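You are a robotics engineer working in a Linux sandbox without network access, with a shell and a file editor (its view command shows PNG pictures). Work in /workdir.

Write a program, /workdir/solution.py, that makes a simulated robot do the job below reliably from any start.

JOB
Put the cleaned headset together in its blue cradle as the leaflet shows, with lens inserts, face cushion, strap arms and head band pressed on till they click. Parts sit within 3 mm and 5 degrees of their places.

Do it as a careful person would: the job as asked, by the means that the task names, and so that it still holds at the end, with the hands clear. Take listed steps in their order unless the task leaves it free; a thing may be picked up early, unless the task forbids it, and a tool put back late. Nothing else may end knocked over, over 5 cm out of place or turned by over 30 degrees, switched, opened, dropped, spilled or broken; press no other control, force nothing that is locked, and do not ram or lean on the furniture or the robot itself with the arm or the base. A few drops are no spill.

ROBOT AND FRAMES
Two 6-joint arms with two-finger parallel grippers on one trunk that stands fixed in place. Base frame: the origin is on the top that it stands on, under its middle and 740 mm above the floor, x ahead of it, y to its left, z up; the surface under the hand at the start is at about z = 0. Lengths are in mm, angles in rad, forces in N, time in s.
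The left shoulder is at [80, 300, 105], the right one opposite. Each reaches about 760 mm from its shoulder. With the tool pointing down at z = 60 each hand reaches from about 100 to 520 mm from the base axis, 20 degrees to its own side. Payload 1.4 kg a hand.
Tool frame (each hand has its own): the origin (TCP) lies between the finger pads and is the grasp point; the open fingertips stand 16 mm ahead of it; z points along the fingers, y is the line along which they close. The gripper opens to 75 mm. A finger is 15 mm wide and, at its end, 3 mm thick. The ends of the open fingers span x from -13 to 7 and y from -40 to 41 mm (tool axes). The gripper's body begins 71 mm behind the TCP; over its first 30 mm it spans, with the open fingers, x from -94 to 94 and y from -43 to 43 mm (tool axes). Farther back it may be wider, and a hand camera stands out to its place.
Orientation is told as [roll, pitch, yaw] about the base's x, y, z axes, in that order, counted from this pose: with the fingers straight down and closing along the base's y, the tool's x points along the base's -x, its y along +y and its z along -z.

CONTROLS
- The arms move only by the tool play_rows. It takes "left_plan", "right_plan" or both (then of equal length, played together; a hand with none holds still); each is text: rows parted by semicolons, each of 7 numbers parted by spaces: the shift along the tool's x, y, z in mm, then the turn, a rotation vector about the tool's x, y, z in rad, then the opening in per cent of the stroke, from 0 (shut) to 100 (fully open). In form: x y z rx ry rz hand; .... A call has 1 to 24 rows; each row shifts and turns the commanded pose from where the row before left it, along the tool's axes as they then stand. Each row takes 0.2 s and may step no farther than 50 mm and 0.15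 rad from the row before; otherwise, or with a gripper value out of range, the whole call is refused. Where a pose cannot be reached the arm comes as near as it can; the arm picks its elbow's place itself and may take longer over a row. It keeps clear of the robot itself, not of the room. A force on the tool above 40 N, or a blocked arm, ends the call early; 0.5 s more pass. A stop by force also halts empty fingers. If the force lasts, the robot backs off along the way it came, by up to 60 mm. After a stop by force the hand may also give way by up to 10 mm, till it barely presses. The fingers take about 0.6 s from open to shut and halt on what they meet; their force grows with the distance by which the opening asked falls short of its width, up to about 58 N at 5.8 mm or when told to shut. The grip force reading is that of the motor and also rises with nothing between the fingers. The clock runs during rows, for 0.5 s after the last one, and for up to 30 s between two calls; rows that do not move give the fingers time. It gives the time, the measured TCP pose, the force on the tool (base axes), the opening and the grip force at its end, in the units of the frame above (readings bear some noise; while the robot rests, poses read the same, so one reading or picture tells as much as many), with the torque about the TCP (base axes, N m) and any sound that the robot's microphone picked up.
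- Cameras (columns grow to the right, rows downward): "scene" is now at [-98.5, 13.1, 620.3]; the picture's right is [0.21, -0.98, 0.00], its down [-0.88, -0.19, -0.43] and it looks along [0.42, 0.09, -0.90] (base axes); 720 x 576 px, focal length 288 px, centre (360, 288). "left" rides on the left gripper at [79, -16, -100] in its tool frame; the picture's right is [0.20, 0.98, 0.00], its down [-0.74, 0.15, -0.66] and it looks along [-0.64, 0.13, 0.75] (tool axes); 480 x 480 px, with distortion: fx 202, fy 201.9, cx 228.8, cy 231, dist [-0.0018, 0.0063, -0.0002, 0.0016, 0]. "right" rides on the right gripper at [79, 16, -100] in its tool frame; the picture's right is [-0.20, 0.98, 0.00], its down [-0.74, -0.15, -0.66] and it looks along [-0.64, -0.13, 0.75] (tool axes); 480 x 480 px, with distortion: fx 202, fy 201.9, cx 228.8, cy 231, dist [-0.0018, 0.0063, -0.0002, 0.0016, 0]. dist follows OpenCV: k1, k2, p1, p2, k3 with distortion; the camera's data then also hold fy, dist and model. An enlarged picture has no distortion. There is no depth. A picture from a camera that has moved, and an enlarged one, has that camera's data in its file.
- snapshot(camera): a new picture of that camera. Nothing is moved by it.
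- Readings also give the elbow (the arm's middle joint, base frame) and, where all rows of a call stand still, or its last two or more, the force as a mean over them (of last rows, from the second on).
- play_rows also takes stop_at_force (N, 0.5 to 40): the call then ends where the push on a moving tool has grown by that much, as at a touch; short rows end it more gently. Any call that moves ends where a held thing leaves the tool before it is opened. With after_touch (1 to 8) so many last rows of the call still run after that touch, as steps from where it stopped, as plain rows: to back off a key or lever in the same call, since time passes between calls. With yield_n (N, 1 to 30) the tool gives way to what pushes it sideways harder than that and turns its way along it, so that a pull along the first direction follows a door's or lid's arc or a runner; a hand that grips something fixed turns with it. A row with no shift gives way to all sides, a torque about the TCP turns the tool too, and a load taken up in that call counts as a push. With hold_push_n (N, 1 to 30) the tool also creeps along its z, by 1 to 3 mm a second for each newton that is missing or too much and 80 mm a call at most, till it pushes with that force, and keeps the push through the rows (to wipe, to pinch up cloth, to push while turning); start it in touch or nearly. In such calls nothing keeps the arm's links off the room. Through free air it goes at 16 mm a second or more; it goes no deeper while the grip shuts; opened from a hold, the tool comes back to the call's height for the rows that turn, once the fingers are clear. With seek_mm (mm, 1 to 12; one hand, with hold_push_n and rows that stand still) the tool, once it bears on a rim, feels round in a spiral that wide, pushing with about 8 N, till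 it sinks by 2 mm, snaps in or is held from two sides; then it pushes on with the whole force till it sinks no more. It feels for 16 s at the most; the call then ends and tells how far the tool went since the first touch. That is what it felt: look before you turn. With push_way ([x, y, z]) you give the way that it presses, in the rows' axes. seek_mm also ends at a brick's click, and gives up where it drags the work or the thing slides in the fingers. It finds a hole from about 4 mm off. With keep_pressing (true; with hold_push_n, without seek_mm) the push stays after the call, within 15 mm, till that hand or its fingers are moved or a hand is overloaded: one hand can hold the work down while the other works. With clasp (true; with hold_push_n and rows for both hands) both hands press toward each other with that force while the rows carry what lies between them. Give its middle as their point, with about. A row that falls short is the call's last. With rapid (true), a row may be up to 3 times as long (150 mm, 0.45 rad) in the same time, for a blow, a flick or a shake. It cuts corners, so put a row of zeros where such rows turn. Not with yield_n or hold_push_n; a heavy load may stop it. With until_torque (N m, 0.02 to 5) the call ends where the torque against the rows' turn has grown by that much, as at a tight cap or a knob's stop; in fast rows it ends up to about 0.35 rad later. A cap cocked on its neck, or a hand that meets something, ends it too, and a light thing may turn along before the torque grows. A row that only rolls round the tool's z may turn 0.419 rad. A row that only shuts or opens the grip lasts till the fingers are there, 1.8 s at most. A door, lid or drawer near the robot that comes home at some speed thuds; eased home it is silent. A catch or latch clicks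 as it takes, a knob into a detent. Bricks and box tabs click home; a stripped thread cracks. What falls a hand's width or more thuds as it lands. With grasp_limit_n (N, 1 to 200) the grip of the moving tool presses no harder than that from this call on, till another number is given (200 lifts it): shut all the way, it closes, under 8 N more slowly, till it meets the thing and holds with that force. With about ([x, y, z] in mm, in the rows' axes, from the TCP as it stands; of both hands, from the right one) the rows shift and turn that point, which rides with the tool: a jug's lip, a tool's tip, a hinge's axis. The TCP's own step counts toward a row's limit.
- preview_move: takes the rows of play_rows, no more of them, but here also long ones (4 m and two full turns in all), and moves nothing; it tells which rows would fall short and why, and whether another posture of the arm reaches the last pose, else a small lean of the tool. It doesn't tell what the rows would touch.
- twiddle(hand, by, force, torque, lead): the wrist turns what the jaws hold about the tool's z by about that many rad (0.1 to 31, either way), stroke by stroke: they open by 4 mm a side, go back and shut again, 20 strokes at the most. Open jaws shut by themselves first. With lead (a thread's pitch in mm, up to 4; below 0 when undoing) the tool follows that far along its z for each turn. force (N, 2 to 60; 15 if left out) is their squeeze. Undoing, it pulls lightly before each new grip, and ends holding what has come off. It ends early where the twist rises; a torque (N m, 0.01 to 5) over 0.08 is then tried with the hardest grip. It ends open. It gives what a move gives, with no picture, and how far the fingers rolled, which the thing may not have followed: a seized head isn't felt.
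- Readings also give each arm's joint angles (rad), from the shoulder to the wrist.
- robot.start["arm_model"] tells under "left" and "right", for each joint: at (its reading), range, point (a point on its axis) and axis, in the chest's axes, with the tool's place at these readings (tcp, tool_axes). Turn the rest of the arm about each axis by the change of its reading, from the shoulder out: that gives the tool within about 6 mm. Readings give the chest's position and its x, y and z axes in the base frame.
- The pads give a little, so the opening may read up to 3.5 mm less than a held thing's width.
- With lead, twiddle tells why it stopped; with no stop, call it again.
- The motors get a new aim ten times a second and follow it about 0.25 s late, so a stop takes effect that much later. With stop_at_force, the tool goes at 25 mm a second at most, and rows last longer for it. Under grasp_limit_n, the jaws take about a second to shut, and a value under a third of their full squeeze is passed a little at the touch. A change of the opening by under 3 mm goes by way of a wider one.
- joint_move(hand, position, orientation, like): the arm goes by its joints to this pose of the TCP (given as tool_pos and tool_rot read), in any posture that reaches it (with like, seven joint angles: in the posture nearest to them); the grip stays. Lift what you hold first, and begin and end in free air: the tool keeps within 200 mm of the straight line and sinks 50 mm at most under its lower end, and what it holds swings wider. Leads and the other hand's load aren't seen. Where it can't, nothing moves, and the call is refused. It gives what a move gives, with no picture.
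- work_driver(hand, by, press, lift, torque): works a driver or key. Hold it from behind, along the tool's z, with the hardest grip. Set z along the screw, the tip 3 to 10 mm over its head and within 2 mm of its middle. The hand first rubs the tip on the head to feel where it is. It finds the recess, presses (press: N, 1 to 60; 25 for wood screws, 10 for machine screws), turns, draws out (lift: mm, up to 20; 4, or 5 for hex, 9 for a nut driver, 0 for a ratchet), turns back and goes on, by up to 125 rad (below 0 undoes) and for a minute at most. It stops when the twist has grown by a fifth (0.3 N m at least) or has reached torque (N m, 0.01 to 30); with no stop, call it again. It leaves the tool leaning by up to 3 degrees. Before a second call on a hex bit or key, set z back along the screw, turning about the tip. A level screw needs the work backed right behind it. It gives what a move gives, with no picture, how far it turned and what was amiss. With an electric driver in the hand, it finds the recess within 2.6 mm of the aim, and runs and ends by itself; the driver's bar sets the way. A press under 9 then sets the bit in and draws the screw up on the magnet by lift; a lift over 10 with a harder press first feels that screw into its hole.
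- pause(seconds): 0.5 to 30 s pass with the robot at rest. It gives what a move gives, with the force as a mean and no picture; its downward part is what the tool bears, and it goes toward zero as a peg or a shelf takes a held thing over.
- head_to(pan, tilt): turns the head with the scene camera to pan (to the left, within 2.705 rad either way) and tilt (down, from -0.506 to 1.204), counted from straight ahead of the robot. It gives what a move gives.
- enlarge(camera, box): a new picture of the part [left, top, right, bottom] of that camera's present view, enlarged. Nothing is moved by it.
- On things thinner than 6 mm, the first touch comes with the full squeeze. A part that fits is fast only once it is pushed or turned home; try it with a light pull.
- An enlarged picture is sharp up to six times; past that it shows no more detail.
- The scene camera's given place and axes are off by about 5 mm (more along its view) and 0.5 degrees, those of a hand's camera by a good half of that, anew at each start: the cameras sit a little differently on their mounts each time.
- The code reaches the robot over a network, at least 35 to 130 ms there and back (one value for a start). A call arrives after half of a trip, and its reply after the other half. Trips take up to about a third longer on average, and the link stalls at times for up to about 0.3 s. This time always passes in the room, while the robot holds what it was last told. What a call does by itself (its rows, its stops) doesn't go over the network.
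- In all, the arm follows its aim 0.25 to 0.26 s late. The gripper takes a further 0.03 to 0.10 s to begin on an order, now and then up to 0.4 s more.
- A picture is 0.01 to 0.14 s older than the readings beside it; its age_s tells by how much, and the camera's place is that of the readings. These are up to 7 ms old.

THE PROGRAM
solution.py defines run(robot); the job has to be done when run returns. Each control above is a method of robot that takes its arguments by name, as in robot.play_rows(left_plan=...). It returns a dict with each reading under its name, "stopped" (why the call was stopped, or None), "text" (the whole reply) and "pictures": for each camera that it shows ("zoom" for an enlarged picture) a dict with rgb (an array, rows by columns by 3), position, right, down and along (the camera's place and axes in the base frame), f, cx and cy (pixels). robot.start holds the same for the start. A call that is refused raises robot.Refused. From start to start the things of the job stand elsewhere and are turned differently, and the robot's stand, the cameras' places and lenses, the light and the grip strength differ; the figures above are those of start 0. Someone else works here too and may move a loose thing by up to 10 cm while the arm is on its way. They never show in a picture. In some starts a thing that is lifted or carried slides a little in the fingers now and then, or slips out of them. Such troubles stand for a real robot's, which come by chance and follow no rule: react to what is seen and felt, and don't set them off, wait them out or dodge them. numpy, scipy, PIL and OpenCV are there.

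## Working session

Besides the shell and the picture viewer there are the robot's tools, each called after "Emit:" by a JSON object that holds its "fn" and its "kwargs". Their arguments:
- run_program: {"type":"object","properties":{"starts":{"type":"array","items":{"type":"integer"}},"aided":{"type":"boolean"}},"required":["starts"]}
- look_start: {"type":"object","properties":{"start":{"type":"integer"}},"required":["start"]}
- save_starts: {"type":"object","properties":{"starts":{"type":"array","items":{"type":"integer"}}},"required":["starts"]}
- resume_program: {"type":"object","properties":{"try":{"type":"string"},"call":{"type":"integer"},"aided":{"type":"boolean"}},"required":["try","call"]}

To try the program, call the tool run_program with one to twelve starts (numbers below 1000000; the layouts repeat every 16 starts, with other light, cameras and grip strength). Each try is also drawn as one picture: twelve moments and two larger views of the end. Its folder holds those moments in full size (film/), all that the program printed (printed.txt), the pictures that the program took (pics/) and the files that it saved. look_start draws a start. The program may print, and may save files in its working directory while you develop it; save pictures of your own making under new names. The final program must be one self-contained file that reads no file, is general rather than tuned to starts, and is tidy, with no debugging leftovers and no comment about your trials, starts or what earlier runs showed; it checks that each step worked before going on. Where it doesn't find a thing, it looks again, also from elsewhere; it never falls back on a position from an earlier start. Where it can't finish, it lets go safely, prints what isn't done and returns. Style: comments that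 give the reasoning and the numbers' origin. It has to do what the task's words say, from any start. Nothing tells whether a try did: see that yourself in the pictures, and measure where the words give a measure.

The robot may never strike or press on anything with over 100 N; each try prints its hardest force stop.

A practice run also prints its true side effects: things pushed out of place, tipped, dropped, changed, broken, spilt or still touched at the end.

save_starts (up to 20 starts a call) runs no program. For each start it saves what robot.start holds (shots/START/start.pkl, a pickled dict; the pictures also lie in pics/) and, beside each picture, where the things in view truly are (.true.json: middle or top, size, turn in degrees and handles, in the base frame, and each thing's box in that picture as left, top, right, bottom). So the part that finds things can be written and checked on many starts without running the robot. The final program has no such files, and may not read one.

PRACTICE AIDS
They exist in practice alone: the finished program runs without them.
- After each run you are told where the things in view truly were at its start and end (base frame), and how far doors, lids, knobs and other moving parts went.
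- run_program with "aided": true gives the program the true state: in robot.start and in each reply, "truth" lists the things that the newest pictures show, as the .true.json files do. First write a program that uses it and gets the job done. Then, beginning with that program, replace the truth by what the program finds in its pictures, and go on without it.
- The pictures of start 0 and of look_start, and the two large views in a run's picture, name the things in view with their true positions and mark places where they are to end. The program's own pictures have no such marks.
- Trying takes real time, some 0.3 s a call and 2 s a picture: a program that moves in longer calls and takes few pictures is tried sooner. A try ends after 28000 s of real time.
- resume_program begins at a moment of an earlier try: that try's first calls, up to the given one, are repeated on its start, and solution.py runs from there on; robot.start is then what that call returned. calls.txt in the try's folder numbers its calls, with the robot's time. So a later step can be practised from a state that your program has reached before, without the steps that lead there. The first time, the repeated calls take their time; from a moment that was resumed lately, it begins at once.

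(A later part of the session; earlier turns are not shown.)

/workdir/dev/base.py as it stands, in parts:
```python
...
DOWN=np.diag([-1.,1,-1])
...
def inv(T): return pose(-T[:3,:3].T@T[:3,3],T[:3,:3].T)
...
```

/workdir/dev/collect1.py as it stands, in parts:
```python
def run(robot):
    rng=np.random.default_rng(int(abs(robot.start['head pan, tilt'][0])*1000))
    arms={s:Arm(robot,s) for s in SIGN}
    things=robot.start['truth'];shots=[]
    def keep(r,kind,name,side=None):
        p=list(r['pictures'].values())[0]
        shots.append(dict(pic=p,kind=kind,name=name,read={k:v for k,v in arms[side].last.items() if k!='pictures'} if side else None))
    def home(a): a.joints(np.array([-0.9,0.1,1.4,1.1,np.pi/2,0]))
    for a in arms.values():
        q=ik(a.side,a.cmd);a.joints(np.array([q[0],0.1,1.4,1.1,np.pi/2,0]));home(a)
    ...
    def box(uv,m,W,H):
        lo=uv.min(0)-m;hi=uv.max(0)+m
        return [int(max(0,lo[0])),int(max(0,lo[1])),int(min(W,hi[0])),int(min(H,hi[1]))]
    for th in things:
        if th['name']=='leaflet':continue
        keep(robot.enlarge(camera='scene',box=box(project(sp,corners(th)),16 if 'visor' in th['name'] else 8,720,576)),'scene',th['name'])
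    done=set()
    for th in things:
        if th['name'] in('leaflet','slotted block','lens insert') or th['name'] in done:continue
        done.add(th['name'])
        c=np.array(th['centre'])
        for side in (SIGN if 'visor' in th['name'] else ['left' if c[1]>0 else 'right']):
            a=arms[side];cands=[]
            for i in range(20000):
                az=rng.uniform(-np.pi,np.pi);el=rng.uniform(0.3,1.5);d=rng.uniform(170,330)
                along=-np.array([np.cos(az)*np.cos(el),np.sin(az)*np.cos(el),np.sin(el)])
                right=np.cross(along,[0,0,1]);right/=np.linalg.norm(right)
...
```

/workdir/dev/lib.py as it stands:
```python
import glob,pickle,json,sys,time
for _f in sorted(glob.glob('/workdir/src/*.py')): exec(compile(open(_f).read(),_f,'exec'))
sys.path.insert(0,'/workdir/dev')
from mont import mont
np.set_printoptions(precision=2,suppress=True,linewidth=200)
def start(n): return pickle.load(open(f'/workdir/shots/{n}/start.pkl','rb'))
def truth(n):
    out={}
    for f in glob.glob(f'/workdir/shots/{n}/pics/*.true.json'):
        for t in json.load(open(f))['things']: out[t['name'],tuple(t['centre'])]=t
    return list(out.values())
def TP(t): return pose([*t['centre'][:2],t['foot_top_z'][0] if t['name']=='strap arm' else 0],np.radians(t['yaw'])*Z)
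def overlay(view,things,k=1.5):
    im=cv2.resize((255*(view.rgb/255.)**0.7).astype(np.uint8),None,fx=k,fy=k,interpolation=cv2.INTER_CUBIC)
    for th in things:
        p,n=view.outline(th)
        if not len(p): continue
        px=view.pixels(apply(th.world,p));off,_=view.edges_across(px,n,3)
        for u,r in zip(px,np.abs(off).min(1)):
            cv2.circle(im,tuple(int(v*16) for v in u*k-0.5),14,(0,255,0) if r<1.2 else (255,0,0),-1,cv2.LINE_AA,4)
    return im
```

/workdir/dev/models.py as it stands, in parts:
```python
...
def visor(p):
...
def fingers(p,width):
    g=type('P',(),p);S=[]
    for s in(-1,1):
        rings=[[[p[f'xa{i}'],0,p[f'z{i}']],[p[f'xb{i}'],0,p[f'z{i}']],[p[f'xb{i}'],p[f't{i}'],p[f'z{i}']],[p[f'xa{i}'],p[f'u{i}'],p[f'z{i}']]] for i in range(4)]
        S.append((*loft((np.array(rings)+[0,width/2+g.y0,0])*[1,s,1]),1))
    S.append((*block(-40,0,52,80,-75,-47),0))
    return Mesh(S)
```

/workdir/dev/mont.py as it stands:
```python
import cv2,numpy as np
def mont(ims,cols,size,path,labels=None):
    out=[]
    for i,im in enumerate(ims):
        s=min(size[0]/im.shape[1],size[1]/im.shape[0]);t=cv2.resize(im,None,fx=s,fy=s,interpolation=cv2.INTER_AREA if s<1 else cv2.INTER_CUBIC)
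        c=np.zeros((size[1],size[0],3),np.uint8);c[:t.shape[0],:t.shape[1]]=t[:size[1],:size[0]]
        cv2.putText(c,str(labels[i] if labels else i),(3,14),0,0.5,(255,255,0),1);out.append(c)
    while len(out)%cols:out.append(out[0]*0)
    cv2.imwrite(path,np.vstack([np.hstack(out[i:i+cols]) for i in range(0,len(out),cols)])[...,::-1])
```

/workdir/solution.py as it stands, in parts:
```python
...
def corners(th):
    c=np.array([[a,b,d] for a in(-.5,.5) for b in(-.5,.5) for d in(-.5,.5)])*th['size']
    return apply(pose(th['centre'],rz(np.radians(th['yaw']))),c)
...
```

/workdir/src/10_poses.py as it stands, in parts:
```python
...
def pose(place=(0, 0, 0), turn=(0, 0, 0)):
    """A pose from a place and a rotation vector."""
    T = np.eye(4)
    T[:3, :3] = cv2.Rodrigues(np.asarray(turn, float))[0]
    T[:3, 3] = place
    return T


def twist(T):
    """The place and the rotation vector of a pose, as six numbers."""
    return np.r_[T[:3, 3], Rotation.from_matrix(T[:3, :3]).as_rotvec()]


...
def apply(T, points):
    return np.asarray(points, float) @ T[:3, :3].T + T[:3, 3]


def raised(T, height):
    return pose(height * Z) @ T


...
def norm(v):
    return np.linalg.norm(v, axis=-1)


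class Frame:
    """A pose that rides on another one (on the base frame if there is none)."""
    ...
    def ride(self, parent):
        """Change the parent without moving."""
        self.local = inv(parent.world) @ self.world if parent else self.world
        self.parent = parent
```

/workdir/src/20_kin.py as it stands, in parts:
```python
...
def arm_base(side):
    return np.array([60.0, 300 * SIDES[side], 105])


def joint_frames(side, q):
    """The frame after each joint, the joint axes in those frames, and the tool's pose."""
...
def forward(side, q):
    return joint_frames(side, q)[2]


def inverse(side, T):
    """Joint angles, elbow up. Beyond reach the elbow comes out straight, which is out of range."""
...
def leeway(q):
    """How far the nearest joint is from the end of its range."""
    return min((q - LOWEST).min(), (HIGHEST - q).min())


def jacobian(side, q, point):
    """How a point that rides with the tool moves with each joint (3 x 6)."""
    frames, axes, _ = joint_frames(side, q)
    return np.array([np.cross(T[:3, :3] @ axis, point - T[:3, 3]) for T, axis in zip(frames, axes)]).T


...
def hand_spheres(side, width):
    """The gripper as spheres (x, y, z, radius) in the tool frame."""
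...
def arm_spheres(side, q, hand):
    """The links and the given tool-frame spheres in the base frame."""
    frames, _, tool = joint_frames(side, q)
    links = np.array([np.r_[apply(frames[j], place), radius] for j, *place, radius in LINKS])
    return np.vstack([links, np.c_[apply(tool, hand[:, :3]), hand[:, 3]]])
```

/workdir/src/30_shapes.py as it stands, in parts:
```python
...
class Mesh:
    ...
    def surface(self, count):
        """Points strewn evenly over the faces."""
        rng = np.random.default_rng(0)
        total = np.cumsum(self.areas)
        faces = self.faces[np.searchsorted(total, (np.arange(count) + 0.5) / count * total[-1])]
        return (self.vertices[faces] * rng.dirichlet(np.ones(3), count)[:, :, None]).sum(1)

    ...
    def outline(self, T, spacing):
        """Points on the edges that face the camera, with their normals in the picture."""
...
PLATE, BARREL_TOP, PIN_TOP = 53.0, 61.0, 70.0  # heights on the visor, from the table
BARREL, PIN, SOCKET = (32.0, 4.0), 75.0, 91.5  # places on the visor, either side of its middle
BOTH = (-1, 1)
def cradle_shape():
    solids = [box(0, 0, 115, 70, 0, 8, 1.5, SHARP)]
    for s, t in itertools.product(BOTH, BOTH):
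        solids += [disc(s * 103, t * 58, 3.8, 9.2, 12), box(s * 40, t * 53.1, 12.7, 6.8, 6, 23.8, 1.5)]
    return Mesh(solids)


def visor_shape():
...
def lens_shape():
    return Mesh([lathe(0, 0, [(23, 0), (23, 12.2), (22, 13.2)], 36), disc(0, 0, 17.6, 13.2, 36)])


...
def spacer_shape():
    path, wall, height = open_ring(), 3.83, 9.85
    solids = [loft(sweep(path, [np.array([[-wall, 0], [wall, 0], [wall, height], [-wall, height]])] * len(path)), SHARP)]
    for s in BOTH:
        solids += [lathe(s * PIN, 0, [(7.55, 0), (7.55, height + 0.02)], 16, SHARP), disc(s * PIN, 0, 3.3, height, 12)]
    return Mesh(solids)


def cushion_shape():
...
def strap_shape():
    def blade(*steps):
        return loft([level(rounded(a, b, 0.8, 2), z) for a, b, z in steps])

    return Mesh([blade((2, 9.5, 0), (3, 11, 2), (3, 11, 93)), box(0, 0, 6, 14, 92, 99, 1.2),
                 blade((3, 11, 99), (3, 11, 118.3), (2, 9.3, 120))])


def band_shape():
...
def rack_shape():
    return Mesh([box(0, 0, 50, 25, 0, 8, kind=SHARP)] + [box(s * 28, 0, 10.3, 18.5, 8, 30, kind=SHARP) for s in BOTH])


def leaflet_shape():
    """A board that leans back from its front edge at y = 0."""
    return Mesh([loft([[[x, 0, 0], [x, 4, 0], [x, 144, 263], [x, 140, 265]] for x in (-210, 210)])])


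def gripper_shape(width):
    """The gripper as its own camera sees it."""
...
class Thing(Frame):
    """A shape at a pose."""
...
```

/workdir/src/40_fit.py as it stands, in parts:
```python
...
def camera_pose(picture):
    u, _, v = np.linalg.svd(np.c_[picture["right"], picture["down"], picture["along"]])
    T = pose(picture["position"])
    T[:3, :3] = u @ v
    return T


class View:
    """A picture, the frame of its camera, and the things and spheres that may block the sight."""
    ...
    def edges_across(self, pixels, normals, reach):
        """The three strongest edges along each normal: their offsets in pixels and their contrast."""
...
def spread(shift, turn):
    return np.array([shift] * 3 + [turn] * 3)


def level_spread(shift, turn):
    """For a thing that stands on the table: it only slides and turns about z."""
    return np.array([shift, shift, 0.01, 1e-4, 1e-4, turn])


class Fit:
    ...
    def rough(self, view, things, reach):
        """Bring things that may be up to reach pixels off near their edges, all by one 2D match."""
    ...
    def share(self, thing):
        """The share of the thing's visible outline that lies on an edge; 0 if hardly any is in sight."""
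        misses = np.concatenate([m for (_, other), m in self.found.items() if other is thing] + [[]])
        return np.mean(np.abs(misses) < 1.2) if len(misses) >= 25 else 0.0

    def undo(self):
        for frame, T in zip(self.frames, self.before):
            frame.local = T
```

View /workdir/pics/v.png

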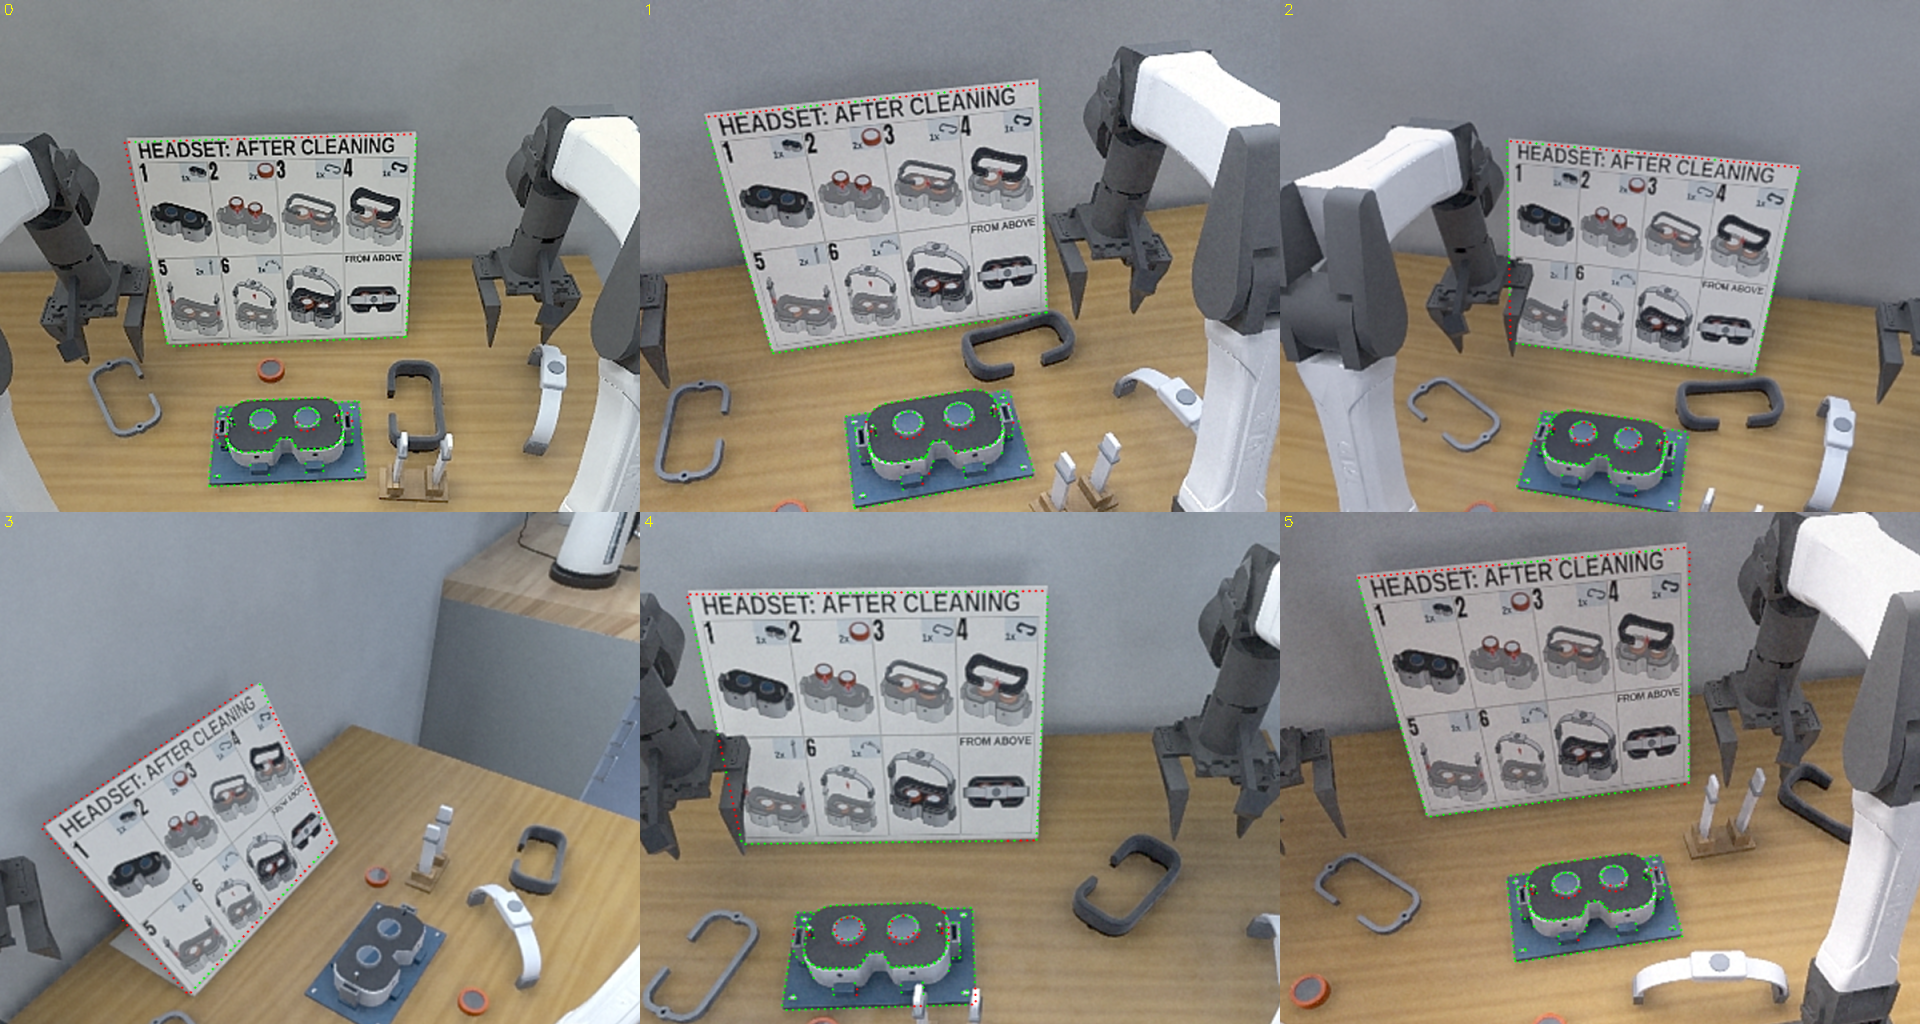

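```bash
cd /workdir/src
sed -i 's/\[x, 144, 263\], \[x, 140, 265\]/[x, 141, 263], [x, 137, 265]/' 30_shapes.py
cat > 50_arm.py <<'E'
# ---------------------------------------------------------------------------
# Driving an arm. Each joint is a spring with friction: it stops short of its
# command by a lag, and beyond that it pushes in proportion.
# ---------------------------------------------------------------------------

STROKE = 75.0
STIFFNESS = np.array([80, 80, 80, 10, 10, 10]) * 1e3  # N mm a rad, from command, reading and force in a press
USUAL_LAG = np.array([7, 16, 19, 21, 19, 16]) * 1e-3
SCATTER = 0.003  # a joint that is moved comes to rest about this far from its aim


class Setback(Exception):
    """A step did not come off; the state has to be looked at afresh."""


class Arm:
    def __init__(self, robot, side):
        self.robot, self.side, self.reply = robot, side, robot.start
        self.command, self.opening = self.read_pose(), STROKE
        self.bias = np.zeros(6)  # true joint angles less the read ones, as last seen
        self.lag = {1: USUAL_LAG.copy(), -1: -USUAL_LAG}
        self.tool = Frame(self.command)
        self.camera = Frame(inv(self.command) @ camera_pose(robot.start["pictures"][side]), self.tool)
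        self.gripper = Thing("gripper", gripper_shape(STROKE), parent=self.tool)
        self.held, self.clicks = None, 0

    def reading(self, name):
        return self.reply[f"{self.side}_{name}"]

    def read_pose(self):
        return pose(self.reading("tool_pos"), Rotation.from_euler("xyz", self.reading("tool_rot")).as_rotvec()) @ DOWN

    @property
    def q(self):
        return inverse(self.side, self.read_pose()) + self.bias

    @property
    def aim(self):
        return inverse(self.side, self.command) + self.bias

    def spheres(self):
        return arm_spheres(self.side, self.q, hand_spheres(self.side, self.reading("width")))

    def take_in(self, reply):
        self.reply = reply
        self.tool.local = forward(self.side, self.q)
        self.gripper.mesh = gripper_shape(self.reading("width"))
        self.clicks += "click" in reply["text"]

    def trust_sight(self):
        """Keep the difference between the seen and the read pose for the next moves."""
        self.bias = self.bias + inverse(self.side, self.tool.local) - self.q

    def send(self, aims, rest=2, **options):
        """Command these joint angles one after another, in as many rows as their steps need."""
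        steps, q0 = [], self.aim
        for q in aims:
            q = np.clip(q - self.bias, LOWEST + 0.01, HIGHEST - 0.01) + self.bias
            step = twist(inv(forward(self.side, q0)) @ forward(self.side, q))
            count = int(max(norm(step[:3]) / 42, norm(step[3:]) / 0.13)) + 1  # a row may go 50 mm and 0.15 rad
            steps += list(np.linspace(q0, q, count + 1)[1:])
            q0 = q
        steps += [q0] * rest
        for first in range(0, len(steps), 24):
            rows = []
            for q in steps[first:first + 24]:
                row = np.round(twist(inv(self.command) @ forward(self.side, q - self.bias)), 5)
                self.command = self.command @ pose(row[:3], row[3:])
                rows.append(" ".join(f"{v:.5f}" for v in row) + f" {100 * self.opening / STROKE:.1f}")
            self.take_in(self.robot.play_rows(**{f"{self.side}_plan": ";".join(rows)}, **options))
            if self.reply["stopped"] or "short by" in self.reply["text"]:
                self.regain_command()
                raise Setback(f"{self.side} arm: {self.reply['stopped'] or 'a row fell short'}")

    def regain_command(self):
        """After a broken call the commanded pose is unknown: make it the present one."""
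        self.command = self.read_pose()
        if "commanded pose is now the measured one" not in self.reply["text"]:
            self.take_in(self.robot.joint_move(hand=self.side, position=list(self.reading("tool_pos")),
                                               orientation=list(self.reading("tool_rot"))))

    def follow(self, path, free=True):
        """Go through these joint angles, each joint commanded ahead by its lag."""
        start, aims, way = self.q, [], np.zeros(6)
        lag = np.clip(self.aim - start, self.lag[-1] / 2, self.lag[1] / 2)  # half way in, friction holds a joint still
        before = start
        for q in path:
            going = np.abs(q - before) > 0.0015
            way = np.where(going, np.sign(q - before), way)
            before = np.where(going, q, before)
            lag = np.where(way > 0, self.lag[1], np.where(way < 0, self.lag[-1], lag))
            aims.append(before + lag)
        self.send(aims)
        if free:
            left = self.aim - self.q
            for s in BOTH:
                # The lag is known where the joint slid, and at least this large where it stuck.
                known = (way == s) & ((np.abs(self.q - start) > 0.003) | (s * left > s * self.lag[s]))
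                seen = s * np.clip(s * left, 0, 2 * USUAL_LAG)
                self.lag[s] = np.where(known, (self.lag[s] + seen) / 2, self.lag[s])

    def line(self, T, step=10, free=True):
        """Move the tool straight to T."""
        start = self.tool.local
        way = twist(inv(start) @ T)
        count = int(max(norm(way[:3]) / step, norm(way[3:]) / 0.06)) + 1
        path = [inverse(self.side, start @ pose(way[:3] * t, way[3:] * t)) for t in np.arange(1, count + 1) / count]
        if min(leeway(q - self.bias) for q in path) < -0.03:
            raise Setback(f"{self.side} arm: out of reach")
        self.follow(path, free)

    def trim(self, T, points, within, tries=6):
        """Bring points of the tool frame to where they lie with the tool at T.

        Every joint that moves adds its scatter, so each try moves only those that gain more than they add.
        Height counts less than the level miss, and a turn counts as its travel at 25 mm.
        """
        weights = np.r_[np.tile([1, 1, 0.5], len(points)) / np.sqrt(len(points)), [25] * 3]
        for _ in range(tries):
            now, q = self.tool.local, self.q
            miss = weights * np.r_[(apply(T, points) - apply(now, points)).ravel(), twist(T @ inv(now))[3:]]
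            if norm(miss) < within:
                return True
            frames, axes, _ = joint_frames(self.side, q)
            slopes = weights[:, None] * np.vstack([jacobian(self.side, q, p) for p in apply(now, points)]
                                                  + [np.array([F[:3, :3] @ a for F, a in zip(frames, axes)]).T])
            options = []
            for used in list(itertools.product((0, 1), repeat=6))[1:]:
                part = slopes * used
                change = np.linalg.solve(part.T @ part + 10 * np.eye(6), part.T @ miss)
                options.append((norm(miss - part @ change) ** 2 + SCATTER ** 2 * (part ** 2).sum(), tuple(change)))
            self.follow([q + min(options)[1]])
        return False

    def lean(self, force, point):
        """The change of command that makes the tool push with this force at this point."""
        return jacobian(self.side, self.q, point).T @ force / STIFFNESS

    def grip(self, opening, limit=200):
        self.opening = opening
        self.send([], rest=6, grasp_limit_n=limit)


E
cat > 60_plan.py <<'E'
# ---------------------------------------------------------------------------
# The parts, the ways to hold them, and the choice of arm, grasp and path
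# ---------------------------------------------------------------------------


def pinch(place, across, lean):
    """The tool with its pads at place, closing along the level direction at angle across from y, leaning forward."""
    return pose(place, across * Z) @ DOWN @ pose(turn=-lean * Y) @ pose(-PAD)


class Grasp:
    def __init__(self, place, across, lean, width, play, cost):
        self.tool = pinch(place, across, lean)  # in the part's frame
        self.width, self.opening, self.cost = width, min(width + 2 * play, STROKE), cost


def grasps(place, acrosses, leans, width, play, cost=0.0):
    """Upright grasps are liked best: the pads then bear evenly and the camera looks down."""
    return [Grasp(place, a, np.radians(lean), width, play, cost + abs(lean) / 30) for a in acrosses for lean in leans]


class Part(Thing):
    """A part of the headset.

    seats: where it may go, in the visor's frame. entry: how far above its seat it first meets its guides.
    mates: its points that meet them. turns: about z, after which it looks the same.
    """

    def __init__(self, name, mesh, seats, entry, mates, turns, holds):
        super().__init__(name, mesh)
        self.seats, self.entry, self.mates, self.holds = [pose(p) for p in seats], entry, np.array(mates, float), holds
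        self.turns = [pose(turn=2 * np.pi * k / turns * Z) for k in range(turns)]
        self.spheres = np.c_[mesh.surface(120), np.full(120, 3)]
        self.seat = None  # set once the part is home


def make_parts():
    """The parts in the leaflet's order. The pads' middle is 7.5 mm from the fingertips' rim."""
    flat, steep = (0, 15, 30, -15), (0, 15, 25, 35, 45, 55, 65)
    ring_mates = [(s * PIN, 0, 0) for s in BOTH]
    lenses = [Part("lens insert", lens_shape(), [(s * BARREL[0], BARREL[1], PLATE) for s in BOTH], BARREL_TOP - PLATE,
                   [(0, 0, 0)], 24, grasps((0, 0, 10), [0], flat, 46, 6)) for _ in range(2)]
    spacer = Part("spacer frame", spacer_shape(), [(0, 0, PLATE)], PIN_TOP - PLATE, ring_mates, 1,
                  grasps((0, 37, 9.5), [0, np.pi], flat, 7.7, 7))
    cushion = Part("face cushion", cushion_shape(), [(0, 0, PLATE + 10)], PIN_TOP - PLATE - 10, ring_mates, 1,
                   grasps((0, 37, 10), [0, np.pi], flat, 12.6, 7))
    straps = [Part("strap arm", strap_shape(), [(s * SOCKET, 0, 21) for s in BOTH], PLATE - 21, [(0, 0, 0)], 2,
                   grasps((0, 0, 108), [np.pi / 2], steep, 6, 7) + grasps((0, 0, 108), [0], steep, 22, 7, 1.0))
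              for _ in range(2)]
    band = Part("head band", band_shape(), [(0, 0, 120)], 21, [(s * SOCKET, 0, 0) for s in BOTH], 2,
                grasps((0, 0, 80), [0], steep, 33.5, 8) + grasps((0, 0, 86.5), [np.pi / 2], steep, 61.8, 7, 1.5))
    return lenses + [spacer, cushion] + straps + [band]


MAST, WALL = 65, 380  # room for the head's mast round the origin; the wall stands farther than this behind the visor
BACK_OFF = pose(-45 * Z)  # from a grasp to where the fingers are clear of the part


class Room:
    """What an arm has to keep clear of."""

    def __init__(self, arm, other, things, visor):
        self.side, self.other, self.to_visor = arm.side, other.spheres(), inv(visor.world)
        self.tree = cKDTree(np.vstack([apply(thing.world, thing.cloud) for thing in things]))

    def gaps(self, spheres):
        """Each sphere's distance from the nearest thing. The links come first, as from arm_spheres."""
        centres = spheres[..., :3]
        gap = np.minimum.reduce([
            self.tree.query(centres, distance_upper_bound=100)[0], centres[..., 2],
            WALL - apply(self.to_visor, centres)[..., 1], norm(centres[..., :2]) - MAST,
            (norm(centres[..., None, :] - self.other[:, :3]) - self.other[:, 3]).min(-1) - 25])
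        own_foot = norm(centres - arm_base(self.side) + 30 * Z) - 75
        gap[..., len(LINKS):] = np.minimum(gap, own_foot)[..., len(LINKS):]
        return gap - spheres[..., 3]

    def strain(self, tools, width):
        """How awkward these tool poses are, for joints near their ends and things near the arm; inf if unusable."""
        qs = [inverse(self.side, T) for T in tools]
        tightest = min(leeway(q) for q in qs)
        if tightest < 0.07:  # the read angles are up to 0.05 off, and the command goes ahead by the lag
            return np.inf
        hand = hand_spheres(self.side, width)
        spheres = np.array([arm_spheres(self.side, q, hand) for q in qs])
        gaps = self.gaps(spheres)
        if gaps.min() < 0:
            return np.inf
        # The fingertips are placed by sight; farther from them an error of angle adds up.
        wanted = np.minimum(1.5 + 0.12 * norm(spheres[0, :, :3] - apply(tools[0], PAD)), 30)
        return max(0, 0.25 - tightest) * 12 + max(0, (wanted - gaps).max()) / 3

    def handling(self, T, grasp, lift):
        """The strain of taking up or setting down a part at T."""
        tool = T @ grasp.tool
        return self.strain([tool, tool @ BACK_OFF, raised(tool, lift)], grasp.width + 6)

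    def route(self, start, goal, hand):
        """Joint angles from start to goal: the shortest of some ways up, across and down that keeps 25 mm clear."""
        def lifted(q, by):
            return q - [0, by, 0, 0, 0, 0]

        def folded(q, posture):
            return np.r_[q[0], posture, q[4:]]

        def tucked(q, posture):
            return np.r_[q[0], posture, np.pi / 2, 0]

        postures = [(-0.1, 1.7, 1.25), (-0.45, 1.9, 1.3), (-0.3, 1.5, 1.35), (-0.7, 2.0, 1.2), (-0.7, 1.6, 1.35),
                    (0.1, 1.2, 1.35), (-0.9, 2.3, 1.3)]
        ways = [[start, lifted(start, a), lifted(goal, b), goal] for a, b in itertools.product((0, 0.12, 0.3, 0.5), repeat=2)]
        ways += [[start, lifted(start, a), form(start, p), form(goal, p), lifted(goal, b), goal]
                 for a, b in itertools.product((0, 0.2), repeat=2) for p in postures for form in (folded, tucked)]
        levers = np.array([450, 450, 350, 220, 200, 130])  # mm a rad, about the most that each joint moves anything

        def travel(way):
            return norm(np.diff(way, axis=0) * levers)

        ends = self.gaps(np.array([arm_spheres(self.side, q, hand) for q in (start, goal)]))
        best = (np.inf, None)
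        for way in sorted(ways, key=lambda way: travel(way).sum()):
            if any(leeway(q) < min(0.07, leeway(start), leeway(goal)) for q in way):
                continue
            path = np.vstack([np.linspace(a, b, int(length / 22) + 2)[1:]
                              for a, b, length in zip(way, way[1:], travel(way)) if length > 0] + [goal])
            spheres = np.array([arm_spheres(self.side, q, hand) for q in np.vstack([start, path])])
            # Near its ends the path need only be as clear as they are.
            wanted = np.minimum.reduce([np.full(spheres.shape[:2], 25.0)]
                                       + [gap - 3 + 0.3 * norm(spheres[..., :3] - end[:, :3])
                                          for gap, end in zip(ends, spheres[[0, -1]])])
            short = (wanted - self.gaps(spheres)).max()
            if short <= 0:
                return path
            if short < best[0]:
                best = (short, path)
        if best[0] > 12:
            raise Setback(f"{self.side} arm: no clear way")
        return best[1]


E
cat > /workdir/dev/plan_test.py <<'E'
exec(open('/workdir/dev/lib.py').read())
class R: pass
PARK={s:np.array([-0.25,-0.45,1.9,1.3,np.pi/2,0]) for s in SIDES}
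class A:
    def __init__(s,side):s.side=side
    def spheres(s):return arm_spheres(s.side,PARK[s.side],hand_spheres(s.side,75))
def world(n):
    T=truth(n);by=lambda nm:[t for t in T if t['name']==nm]
    V=TP(by('headset visor')[0]) if by('headset visor') else pose([365,-130,0],-np.pi/4*Z)
    fixed=[Thing('cradle',cradle_shape(),V),Thing('visor',visor_shape(),V)]
    fixed.append(Thing('leaflet',leaflet_shape(),TP(by('leaflet')[0])@pose([0,-96,0]) if by('leaflet') else V@pose([0,190,0])))
    parts=make_parts();used={}
    for p in parts:
        l=by(p.name);k=used.get(p.name,0);used[p.name]=k+1;p.local=TP(l[min(k,len(l)-1)])
    st=[p for p in parts if p.name=='strap arm'];Rk=st[0].local.copy();Rk[:3,3]=(st[0].local[:3,3]+st[1].local[:3,3])/2*[1,1,0]
    fixed.append(Thing('rack',rack_shape(),Rk))
    return fixed,parts
if __name__=='__main__':
  arms={s:A(s) for s in SIDES}
  for n in range(16):
    fixed,parts=world(n);V=fixed[1];out=[];taken=[];t0=time.time()
    for p in parts:
        best=(np.inf,);info=[]
        for side in SIDES:
            room=Room(arms[side],arms['left' if side=='right' else 'right'],fixed+[o for o in parts if o is not p],V)
            a=b=np.inf
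            for g in p.holds:
                c1=min(room.handling(p.world@S,g,35) for S in p.turns)
                c2,k=min((room.handling(V.world@seat@S,g,p.entry+22),k) for k,seat in enumerate(p.seats) if (p.name,k) not in taken for S in p.turns)
                a=min(a,c1);b=min(b,c2)
                if c1+c2+g.cost<best[0]:best=(c1+c2+g.cost,side,g,k)
            info.append(f'{side[0]}{a:.1f}/{b:.1f}')
        if len(best)>1:
            g=best[2];out.append(f"{p.name[:4]} {best[1][0]} {best[0]:.1f} w{g.width:.0f} l{np.degrees(np.arccos(-g.tool[2,2])):.0f}");k=best[3]
        else: out.append(f'{p.name[:4]} NONE {info}');k=[k for k in range(2) if (p.name,k) not in taken][0]
        taken.append((p.name,k));p.local=V.world@p.seats[k]
    print(n,' | '.join(out),f'{time.time()-t0:.0f}s')
E
cd /workdir; python3 dev/plan_test.py
```

```text
0 lens l 1.5 w46 l0 | lens l 1.6 w46 l0 | spac l 1.4 w8 l15 | face l 1.3 w13 l30 | stra l 2.0 w22 l25 | stra NONE ['l0.0/0.0', 'r0.0/inf'] | head r 1.8 w34 l55 3s
1 lens l 1.7 w46 l0 | lens l 2.2 w46 l15 | spac l 1.3 w8 l15 | face NONE ['linf/0.0', 'r0.2/0.0'] | stra r 1.4 w6 l25 | stra l 2.4 w22 l35 | head r 1.5 w34 l45 4s
2 lens l 1.5 w46 l0 | lens l 1.6 w46 l0 | spac l 0.9 w8 l0 | face r 1.6 w13 l30 | stra l 1.2 w6 l35 | stra r 1.5 w6 l45 | head NONE ['l0.2/0.0', 'r0.0/0.0'] 4s
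3 lens r 1.8 w46 l0 | lens l 2.2 w46 l15 | spac l 1.5 w8 l15 | face r 1.1 w13 l15 | stra r 1.4 w6 l25 | stra l 3.4 w22 l45 | head r 2.8 w34 l35 4s
4 lens l 1.6 w46 l0 | lens l 1.8 w46 l0 | spac l 1.3 w8 l15 | face l 1.9 w13 l30 | stra l 0.8 w6 l25 | stra r 2.0 w22 l25 | head r 1.5 w34 l45 3s
5 lens l 1.5 w46 l0 | lens l 1.5 w46 l0 | spac l 0.5 w8 l0 | face NONE ['linf/0.1', 'r0.2/inf'] | stra l 2.9 w22 l35 | stra NONE ['l0.0/0.0', 'r0.0/inf'] | head r 2.2 w34 l65 3s
6 lens l 1.6 w46 l0 | lens l 1.8 w46 l0 | spac l 3.9 w8 l15 | face l 1.3 w13 l30 | stra l 2.0 w22 l25 | stra r 2.8 w22 l45 | head r 1.5 w34 l45 3s
7 lens r 2.2 w46 l15 | lens r 1.9 w46 l0 | spac l 1.8 w8 l30 | face NONE ['linf/0.0', 'r0.3/0.5'] | stra r 1.0 w6 l25 | stra r 1.2 w6 l35 | head r 2.9 w62 l35 2s
8 lens l 1.6 w46 l0 | lens l 1.8 w46 l0 | spac l 3.2 w8 l15 | face r 1.3 w13 l30 | stra l 2.0 w22 l25 | stra r 2.8 w22 l45 | head NONE ['linf/0.0', 'r0.0/0.0'] 3s
9 lens l 1.5 w46 l0 | lens l 1.5 w46 l0 | spac l 0.5 w8 l0 | face l 1.9 w13 l30 | stra l 0.8 w6 l25 | stra l 0.8 w6 l25 | head l 10.2 w62 l25 3s
10 lens l 1.7 w46 l0 | lens l 2.2 w46 l15 | spac l 1.3 w8 l15 | face r 1.3 w13 l30 | stra r 1.1 w6 l25 | stra l 2.5 w22 l45 | head r 1.5 w34 l45 3s
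11 lens l 1.7 w46 l0 | lens l 2.2 w46 l15 | spac l 1.3 w8 l15 | face r 5.8 w13 l15 | stra r 1.1 w6 l25 | stra l 2.5 w22 l45 | head r 1.5 w34 l45 3s
12 lens l 2.2 w46 l15 | lens r 2.4 w46 l15 | spac NONE ['l0.3/0.4', 'rinf/0.4'] | face NONE ['linf/0.0', 'r0.2/0.0'] | stra r 0.8 w6 l25 | stra r 1.4 w6 l35 | head l 1.5 w34 l45 4s
13 lens l 1.5 w46 l0 | lens l 1.5 w46 l0 | spac l 0.5 w8 l0 | face NONE ['linf/0.0', 'r0.2/0.0'] | stra l 0.8 w6 l25 | stra l 1.8 w22 l25 | head r 1.5 w34 l45 4s
14 lens l 1.7 w46 l0 | lens l 2.2 w46 l15 | spac NONE ['l0.3/0.4', 'rinf/0.4'] | face r 1.3 w13 l30 | stra r 2.0 w6 l25 | stra l 4.9 w22 l45 | head r 1.5 w34 l45 3s
15 lens l 1.7 w46 l0 | lens l 2.2 w46 l15 | spac l 1.3 w8 l15 | face r 1.6 w13 l15 | stra r 1.1 w6 l25 | stra l 2.5 w22 l45 | head r 2.3 w34 l45 4s
```

```bash
cd /workdir/src
python3 - <<'E'
s=open('60_plan.py').read()
s=s.replace('''        def lifted(q, by):
            return q - [0, by, 0, 0, 0, 0]

''','')
s=s.replace('''class Room:''','''def lifted(q, by):
    """The arm swung up at the shoulder, which unlike a straight lift never runs the wrist into its stop."""
    return q - [0, by, 0, 0, 0, 0]


class Room:''')
s=s.replace("BACK_OFF = pose(-45 * Z)","BACK_OFF = pose(-25 * Z)")
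s=s.replace("(0, 15, 25, 35, 45, 55, 65)","(0, 10, 20, 28, 36, 44, 52, 60)")
open('60_plan.py','w').write(s)
E
cat > 80_job.py <<'E'
# ---------------------------------------------------------------------------
# The job
# ---------------------------------------------------------------------------

REST = np.array([-0.45, 1.9, 1.3, np.pi / 2, 0])  # an arm folded up, without its first joint


class Job:
    def __init__(self, robot):
        self.robot = robot
        self.arms = [Arm(robot, side) for side in SIDES]
        self.head = Frame(np.eye(4), Frame(camera_pose(robot.start["pictures"]["scene"])))
        self.cradle = Thing("cradle", cradle_shape())
        self.visor = Thing("headset visor", visor_shape(), parent=self.cradle)
        self.leaflet = Thing("leaflet", leaflet_shape())
        self.rack = Thing("slotted block", rack_shape())
        self.parts = make_parts()
        self.known = []

    def other(self, arm):
        return self.arms[arm is self.arms[0]]

    def headset(self):
        return [self.cradle, self.visor] + [part for part in self.parts if part.seat is not None]

    # ----- looking

    def view(self, arm, points=None, margin=0):
        """An enlarged picture round these points, by the arm's camera or (None) the head's."""
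        name, camera = (arm.side, arm.camera) if arm else ("scene", self.head)
        plain = View(self.robot.start["pictures"][name], camera)
        low, high = np.zeros(2), plain.size
        if points is not None:
            pixels = np.clip(plain.pixels(points), 0, plain.size)
            # Keep the picture's own proportions, and enlarge no more than five times.
            half = plain.size * np.clip((np.ptp(pixels, axis=0) / 2 + margin) / plain.size, 0.1, 0.5).max()
            middle = np.clip((pixels.min(0) + pixels.max(0)) / 2, half, plain.size - half)
            low, high = middle - half, middle + half
        picture = self.robot.enlarge(camera=name, box=[int(round(v)) for v in (*low, *high)])["pictures"]["zoom"]
        spheres = np.vstack([a.spheres() + [0, 0, 0, 2] for a in self.arms if a is not arm])
        return View(picture, camera, self.known + ([arm.gripper] if arm else []), spheres)

    def calibrate(self, arm):
        """Find where the hand's camera really sits, from the open fingers in its picture."""
        view = self.view(arm, apply(arm.tool.local, [[0, -62, -45], [0, 62, -45], [0, 0, 16]]), 12)
        Fit({arm.camera: spread(2.5, 0.005)}).rough(view, [arm.gripper], 14).fine([(view, arm.gripper)])

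    def sight(self, arm, things, rough):
        """Measure the hand against things on the table, with the hand's camera."""
        view = self.view(arm, np.vstack([thing.corners() for thing in things]), 40 if rough else 15)
        free = {arm.tool: spread(6, 0.03) if rough else spread(2.5, 0.015)}
        free.update({thing: level_spread(2, 0.03) for thing in things if thing.parent is None and thing is not self.cradle})
        fit = Fit(free)
        if rough:
            fit.rough(view, things, 0.17 * view.f)
        fit.fine([(view, thing) for thing in things])
        if fit.share(things[0]) < 0.55:
            fit.undo()
            return False
        arm.trust_sight()
        return True

    def feel_for(self, arm, part):
        """Measure how the part lies in the fingers."""
        view = self.view(arm, part.corners(), 15)
        fit = Fit({part: spread(3, 0.05)}).rough(view, [part], 0.05 * view.f).fine([(view, part)])
        return fit.share(part) > 0.55

    def compare(self, arm, part, rough):
        """Measure the held part against the headset, from the hand and from the head at once."""
        headset = self.headset()
        points = np.vstack([part.corners(), self.visor.corners()])
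        near, far = self.view(arm, points, 30 if rough else 8), self.view(None, points, 8)
        fit = Fit({arm.tool: spread(6, 0.03) if rough else spread(2.5, 0.015), part: spread(1.5, 0.025),
                   self.head: spread(0.3, 0.0005)})
        if rough:
            fit.rough(near, headset, 0.17 * near.f)
        fit.fine([(near, thing) for thing in headset + [part]], (8, 6))
        fit.fine([(view, thing) for view in (near, far) for thing in headset + [part]], (6, 4, 3))
        if min(fit.share(self.visor), fit.share(part)) < 0.5:
            fit.undo()
            return False
        arm.trust_sight()
        return True

    # ----- moving

    def room(self, arm, without=()):
        return Room(arm, self.other(arm), [thing for thing in self.known if thing not in without], self.visor)

    def travel(self, arm, goal):
        hand = hand_spheres(arm.side, max(arm.opening, arm.reading("width")))
        if arm.held:
            hand = np.vstack([hand, np.c_[apply(arm.held.local, arm.held.spheres[:, :3]), arm.held.spheres[:, 3]]])
        arm.follow(self.room(arm, [arm.held]).route(arm.q, goal, hand))

    def park(self, arm):
        self.travel(arm, np.r_[-0.25, REST])

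    def choose(self, part, goals, lift):
        """The best arm, grasp and turns to take the part from where it is to one of the goals."""
        best = (np.inf,)
        for arm in self.arms:
            room = self.room(arm, [part])
            for grasp in part.holds:
                take = min((room.handling(part.world @ S, grasp, 28), k) for k, S in enumerate(part.turns))
                if take[0] + grasp.cost >= best[0]:
                    continue
                put = min((room.handling(goal @ S, grasp, lift), g, k) for g, goal in enumerate(goals)
                          for k, S in enumerate(part.turns))
                if take[0] + put[0] + grasp.cost < best[0]:
                    best = (take[0] + put[0] + grasp.cost, arm, grasp, part.turns[take[1]], put[1], part.turns[put[2]])
        return best

    def pick(self, arm, part, grasp):
        things = [part] + ([self.rack] if part.name == "strap arm" else [])
        arm.opening = grasp.opening
        self.travel(arm, lifted(inverse(arm.side, part.world @ grasp.tool @ BACK_OFF), 0.08))
        if not self.sight(arm, things, True):
            raise Setback(f"the {part.name} is not where it was")
        arm.line(part.world @ grasp.tool @ BACK_OFF)
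        self.sight(arm, things, False)
        arm.line(part.world @ grasp.tool @ pose(-4 * Z), 6)
        self.sight(arm, things, False)
        arm.line(part.world @ grasp.tool, 6)
        arm.trim(part.world @ grasp.tool, [PAD], 1.0, 3)
        arm.grip(0)
        part.ride(arm.tool)
        arm.held = part
        arm.line(raised(arm.tool.local, 28), 6)
        self.feel_for(arm, part)

    def offer(self, arm, part, goal):
        """Bring the part just over its guides."""
        def tool_at(height):
            return raised(goal, height) @ inv(part.local)

        self.travel(arm, lifted(inverse(arm.side, tool_at(part.entry + 6)), 0.08))
        self.compare(arm, part, True)
        arm.line(tool_at(part.entry + 8))
        self.compare(arm, part, False)
        arm.line(tool_at(part.entry + 3))
        for _ in range(4):
            arm.trim(tool_at(part.entry + 3), apply(part.local, part.mates), 0.6)
            self.compare(arm, part, False)
            miss = apply(part.world, part.mates) - apply(goal, part.mates)
            if norm(miss[:, :2]).max() < 0.7:
                break


E
cat > /workdir/dev/hooks.py <<'E'


# ===== development hooks
import pickle, time, os
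np.set_printoptions(precision=1,suppress=True,linewidth=200)
DBG=dict(n=0,job=None,truth={},save=True)
def TP(t): return pose([*t['centre'][:2],t['foot_top_z'][0]],np.radians(t['yaw'])*Z)
def overlay(view,things,k=1):
    im=cv2.resize((255*(view.rgb/255.)**0.7).astype(np.uint8),None,fx=k,fy=k,interpolation=cv2.INTER_CUBIC)
    for th in things:
        p,n=view.outline(th)
        if not len(p): continue
        px=view.pixels(apply(th.world,p));off,_=view.edges_across(px,n,3)
        for u,r in zip(px,np.abs(off).min(1)):
            cv2.circle(im,tuple(int(v*16) for v in u*k-0.5),10,(0,255,0) if r<1.2 else (255,0,0),-1,cv2.LINE_AA,4)
    return im
def tw(T): t=twist(T);return np.r_[t[:3],np.degrees(t[3:])]
_fine=Fit.fine
def fine(self,pairs,reaches=(8,6,4,3)):
    _fine(self,pairs,reaches)
    if reaches[-1]==3:
        views=list(dict.fromkeys(v for v,t in pairs));things=list(dict.fromkeys(t for v,t in pairs));ids=[]
        for v in views:
            DBG['n']+=1;ids.append(DBG['n'])
            cv2.imwrite(f"o{DBG['n']:03d}.jpg",overlay(v,[t for u,t in pairs if u is v])[...,::-1],[1,88])
        print('  fit',ids,' '.join(f'{t.name[:6]}={self.share(t):.2f}' for t in things),'|',' '.join(str(tw(inv(b)@f.local)) for b,f in list(zip(self.before,self.frames))[:2]))
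    return self
Fit.fine=fine
_take=Arm.take_in
def take_in(self,r):
    _take(self,r)
    for k,v in r.items():
        if not k.startswith(('left','right','chest','head pan')) and k not in('clock','text','truth','pictures') and v: print('  >>',r['clock'],k,v)
    for l in r['text'].split('\n'):
        if l.split(':')[0] not in r: print('  >>text',l)
Arm.take_in=take_in
def true_of(job,part):
    if 'truth' not in job.robot.start: return ''
    tr=[t for t in job.robot.snapshot(camera='scene').get('truth',[])+job.robot.start['truth'][:0] if t['name']==part.name]
    if not tr: return 'not in view'
    t=min(tr,key=lambda t:norm(np.array(t['centre'][:2])-part.world[:2,3]))
    return f"{t['centre']} yaw {t['yaw']} tilt {t['tilt']} z {t['foot_top_z']}"
def init_from_truth(job):
    T=job.robot.start['truth'];by=lambda n:[t for t in T if t['name']==n]
    job.cradle.local=raised(TP(by('headset visor')[0]),-8);job.leaflet.local=TP(by('leaflet')[0])@pose([0,-96,0]);job.rack.local=TP(by('slotted block')[0])
    used={}
    for p in job.parts:
        k=used.get(p.name,0);used[p.name]=k+1;p.local=TP(by(p.name)[k])
        for i,s in enumerate(p.seats):
            if norm((job.visor.world@s)[:3,3]-p.local[:3,3])<5: p.seat=i;p.ride(job.visor)
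    job.known=[job.cradle,job.visor,job.leaflet,job.rack]+job.parts
    v=job.view(None,job.cradle.corners(),25)
    Fit({job.head:spread(8,.01)}).rough(v,job.headset(),60).fine([(v,t) for t in job.headset()])
E
cat > /workdir/dev/exp3.py <<'E'
def run(robot):
    job=Job(robot);init_from_truth(job)
    for arm in job.arms:
        arm.follow(np.linspace(arm.q,np.r_[arm.q[0],REST],12)[1:]);job.calibrate(arm)
    for part in [job.parts[i] for i in ORDER]:
        free=[k for k in range(len(part.seats)) if not any(o.name==part.name and o.seat==k for o in job.parts)]
        c=job.choose(part,[job.visor.world@part.seats[k] for k in free],part.entry+8)
        if len(c)==1: print('no plan',part.name);continue
        cost,arm,grasp,S1,g,S2=c;k=free[g]
        print('==',part.name,arm.side,'cost %.1f'%cost,'w',grasp.width,'lean %.0f'%np.degrees(np.arccos(-grasp.tool[2,2])),'t',arm.reply['clock'])
        part.local=part.local@S1;goal=job.visor.world@part.seats[k]@S2
        job.pick(arm,part,grasp)
        print('held w',arm.reading('width'),arm.reading('finger_force'),'vs plan',tw(grasp.tool@part.local),'est',part.world[:3,3],true_of(job,part))
        job.offer(arm,part,goal)
        def rep(tag): print(tag,'t',arm.reply['clock'],'off',tw(inv(goal)@part.world),'F',arm.reading('force'),'w',arm.reading('width'))
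        rep('over');print(true_of(job,part))
        arm.line(goal@inv(part.local),3,False);rep('down')
        job.compare(arm,part,False);rep('seen')
        base=arm.aim;n=arm.clicks
        for F in (4,8,12,16,20,25,30):
            if part.name=='spacer frame' and F>4: break
            arm.send([base+arm.lean(-F*Z,apply(part.world,part.mates).mean(0))]);rep(f'press {F}')
            if arm.clicks>n+(len(part.mates)>1): break
        arm.send([arm.q]);job.compare(arm,part,False);rep('seen');print(true_of(job,part))
        arm.grip(grasp.opening);arm.held=None;part.ride(job.visor);part.seat=k
        arm.line(arm.tool.local@BACK_OFF)
        job.park(arm)
        v=job.view(None,np.vstack([part.corners(),job.visor.corners()]),8)
        Fit({part:spread(2,.03),job.head:spread(.3,.0005)}).fine([(v,t) for t in job.headset()]);rep('final');print(true_of(job,part))
E
cd /workdir; cat > build.sh <<'E'
#!/bin/sh
# build.sh [extra dev files]: concatenates src (and the dev files) into solution.py
cd /workdir; cat src/*.py "$@" > solution.py; python3 -m py_compile solution.py
E
chmod +x build.sh; echo 'ORDER=[0,1,2,3,4,5,6]' > dev/order.py; ./build.sh dev/hooks.py dev/order.py dev/exp3.py
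```

```text
(no output)
```

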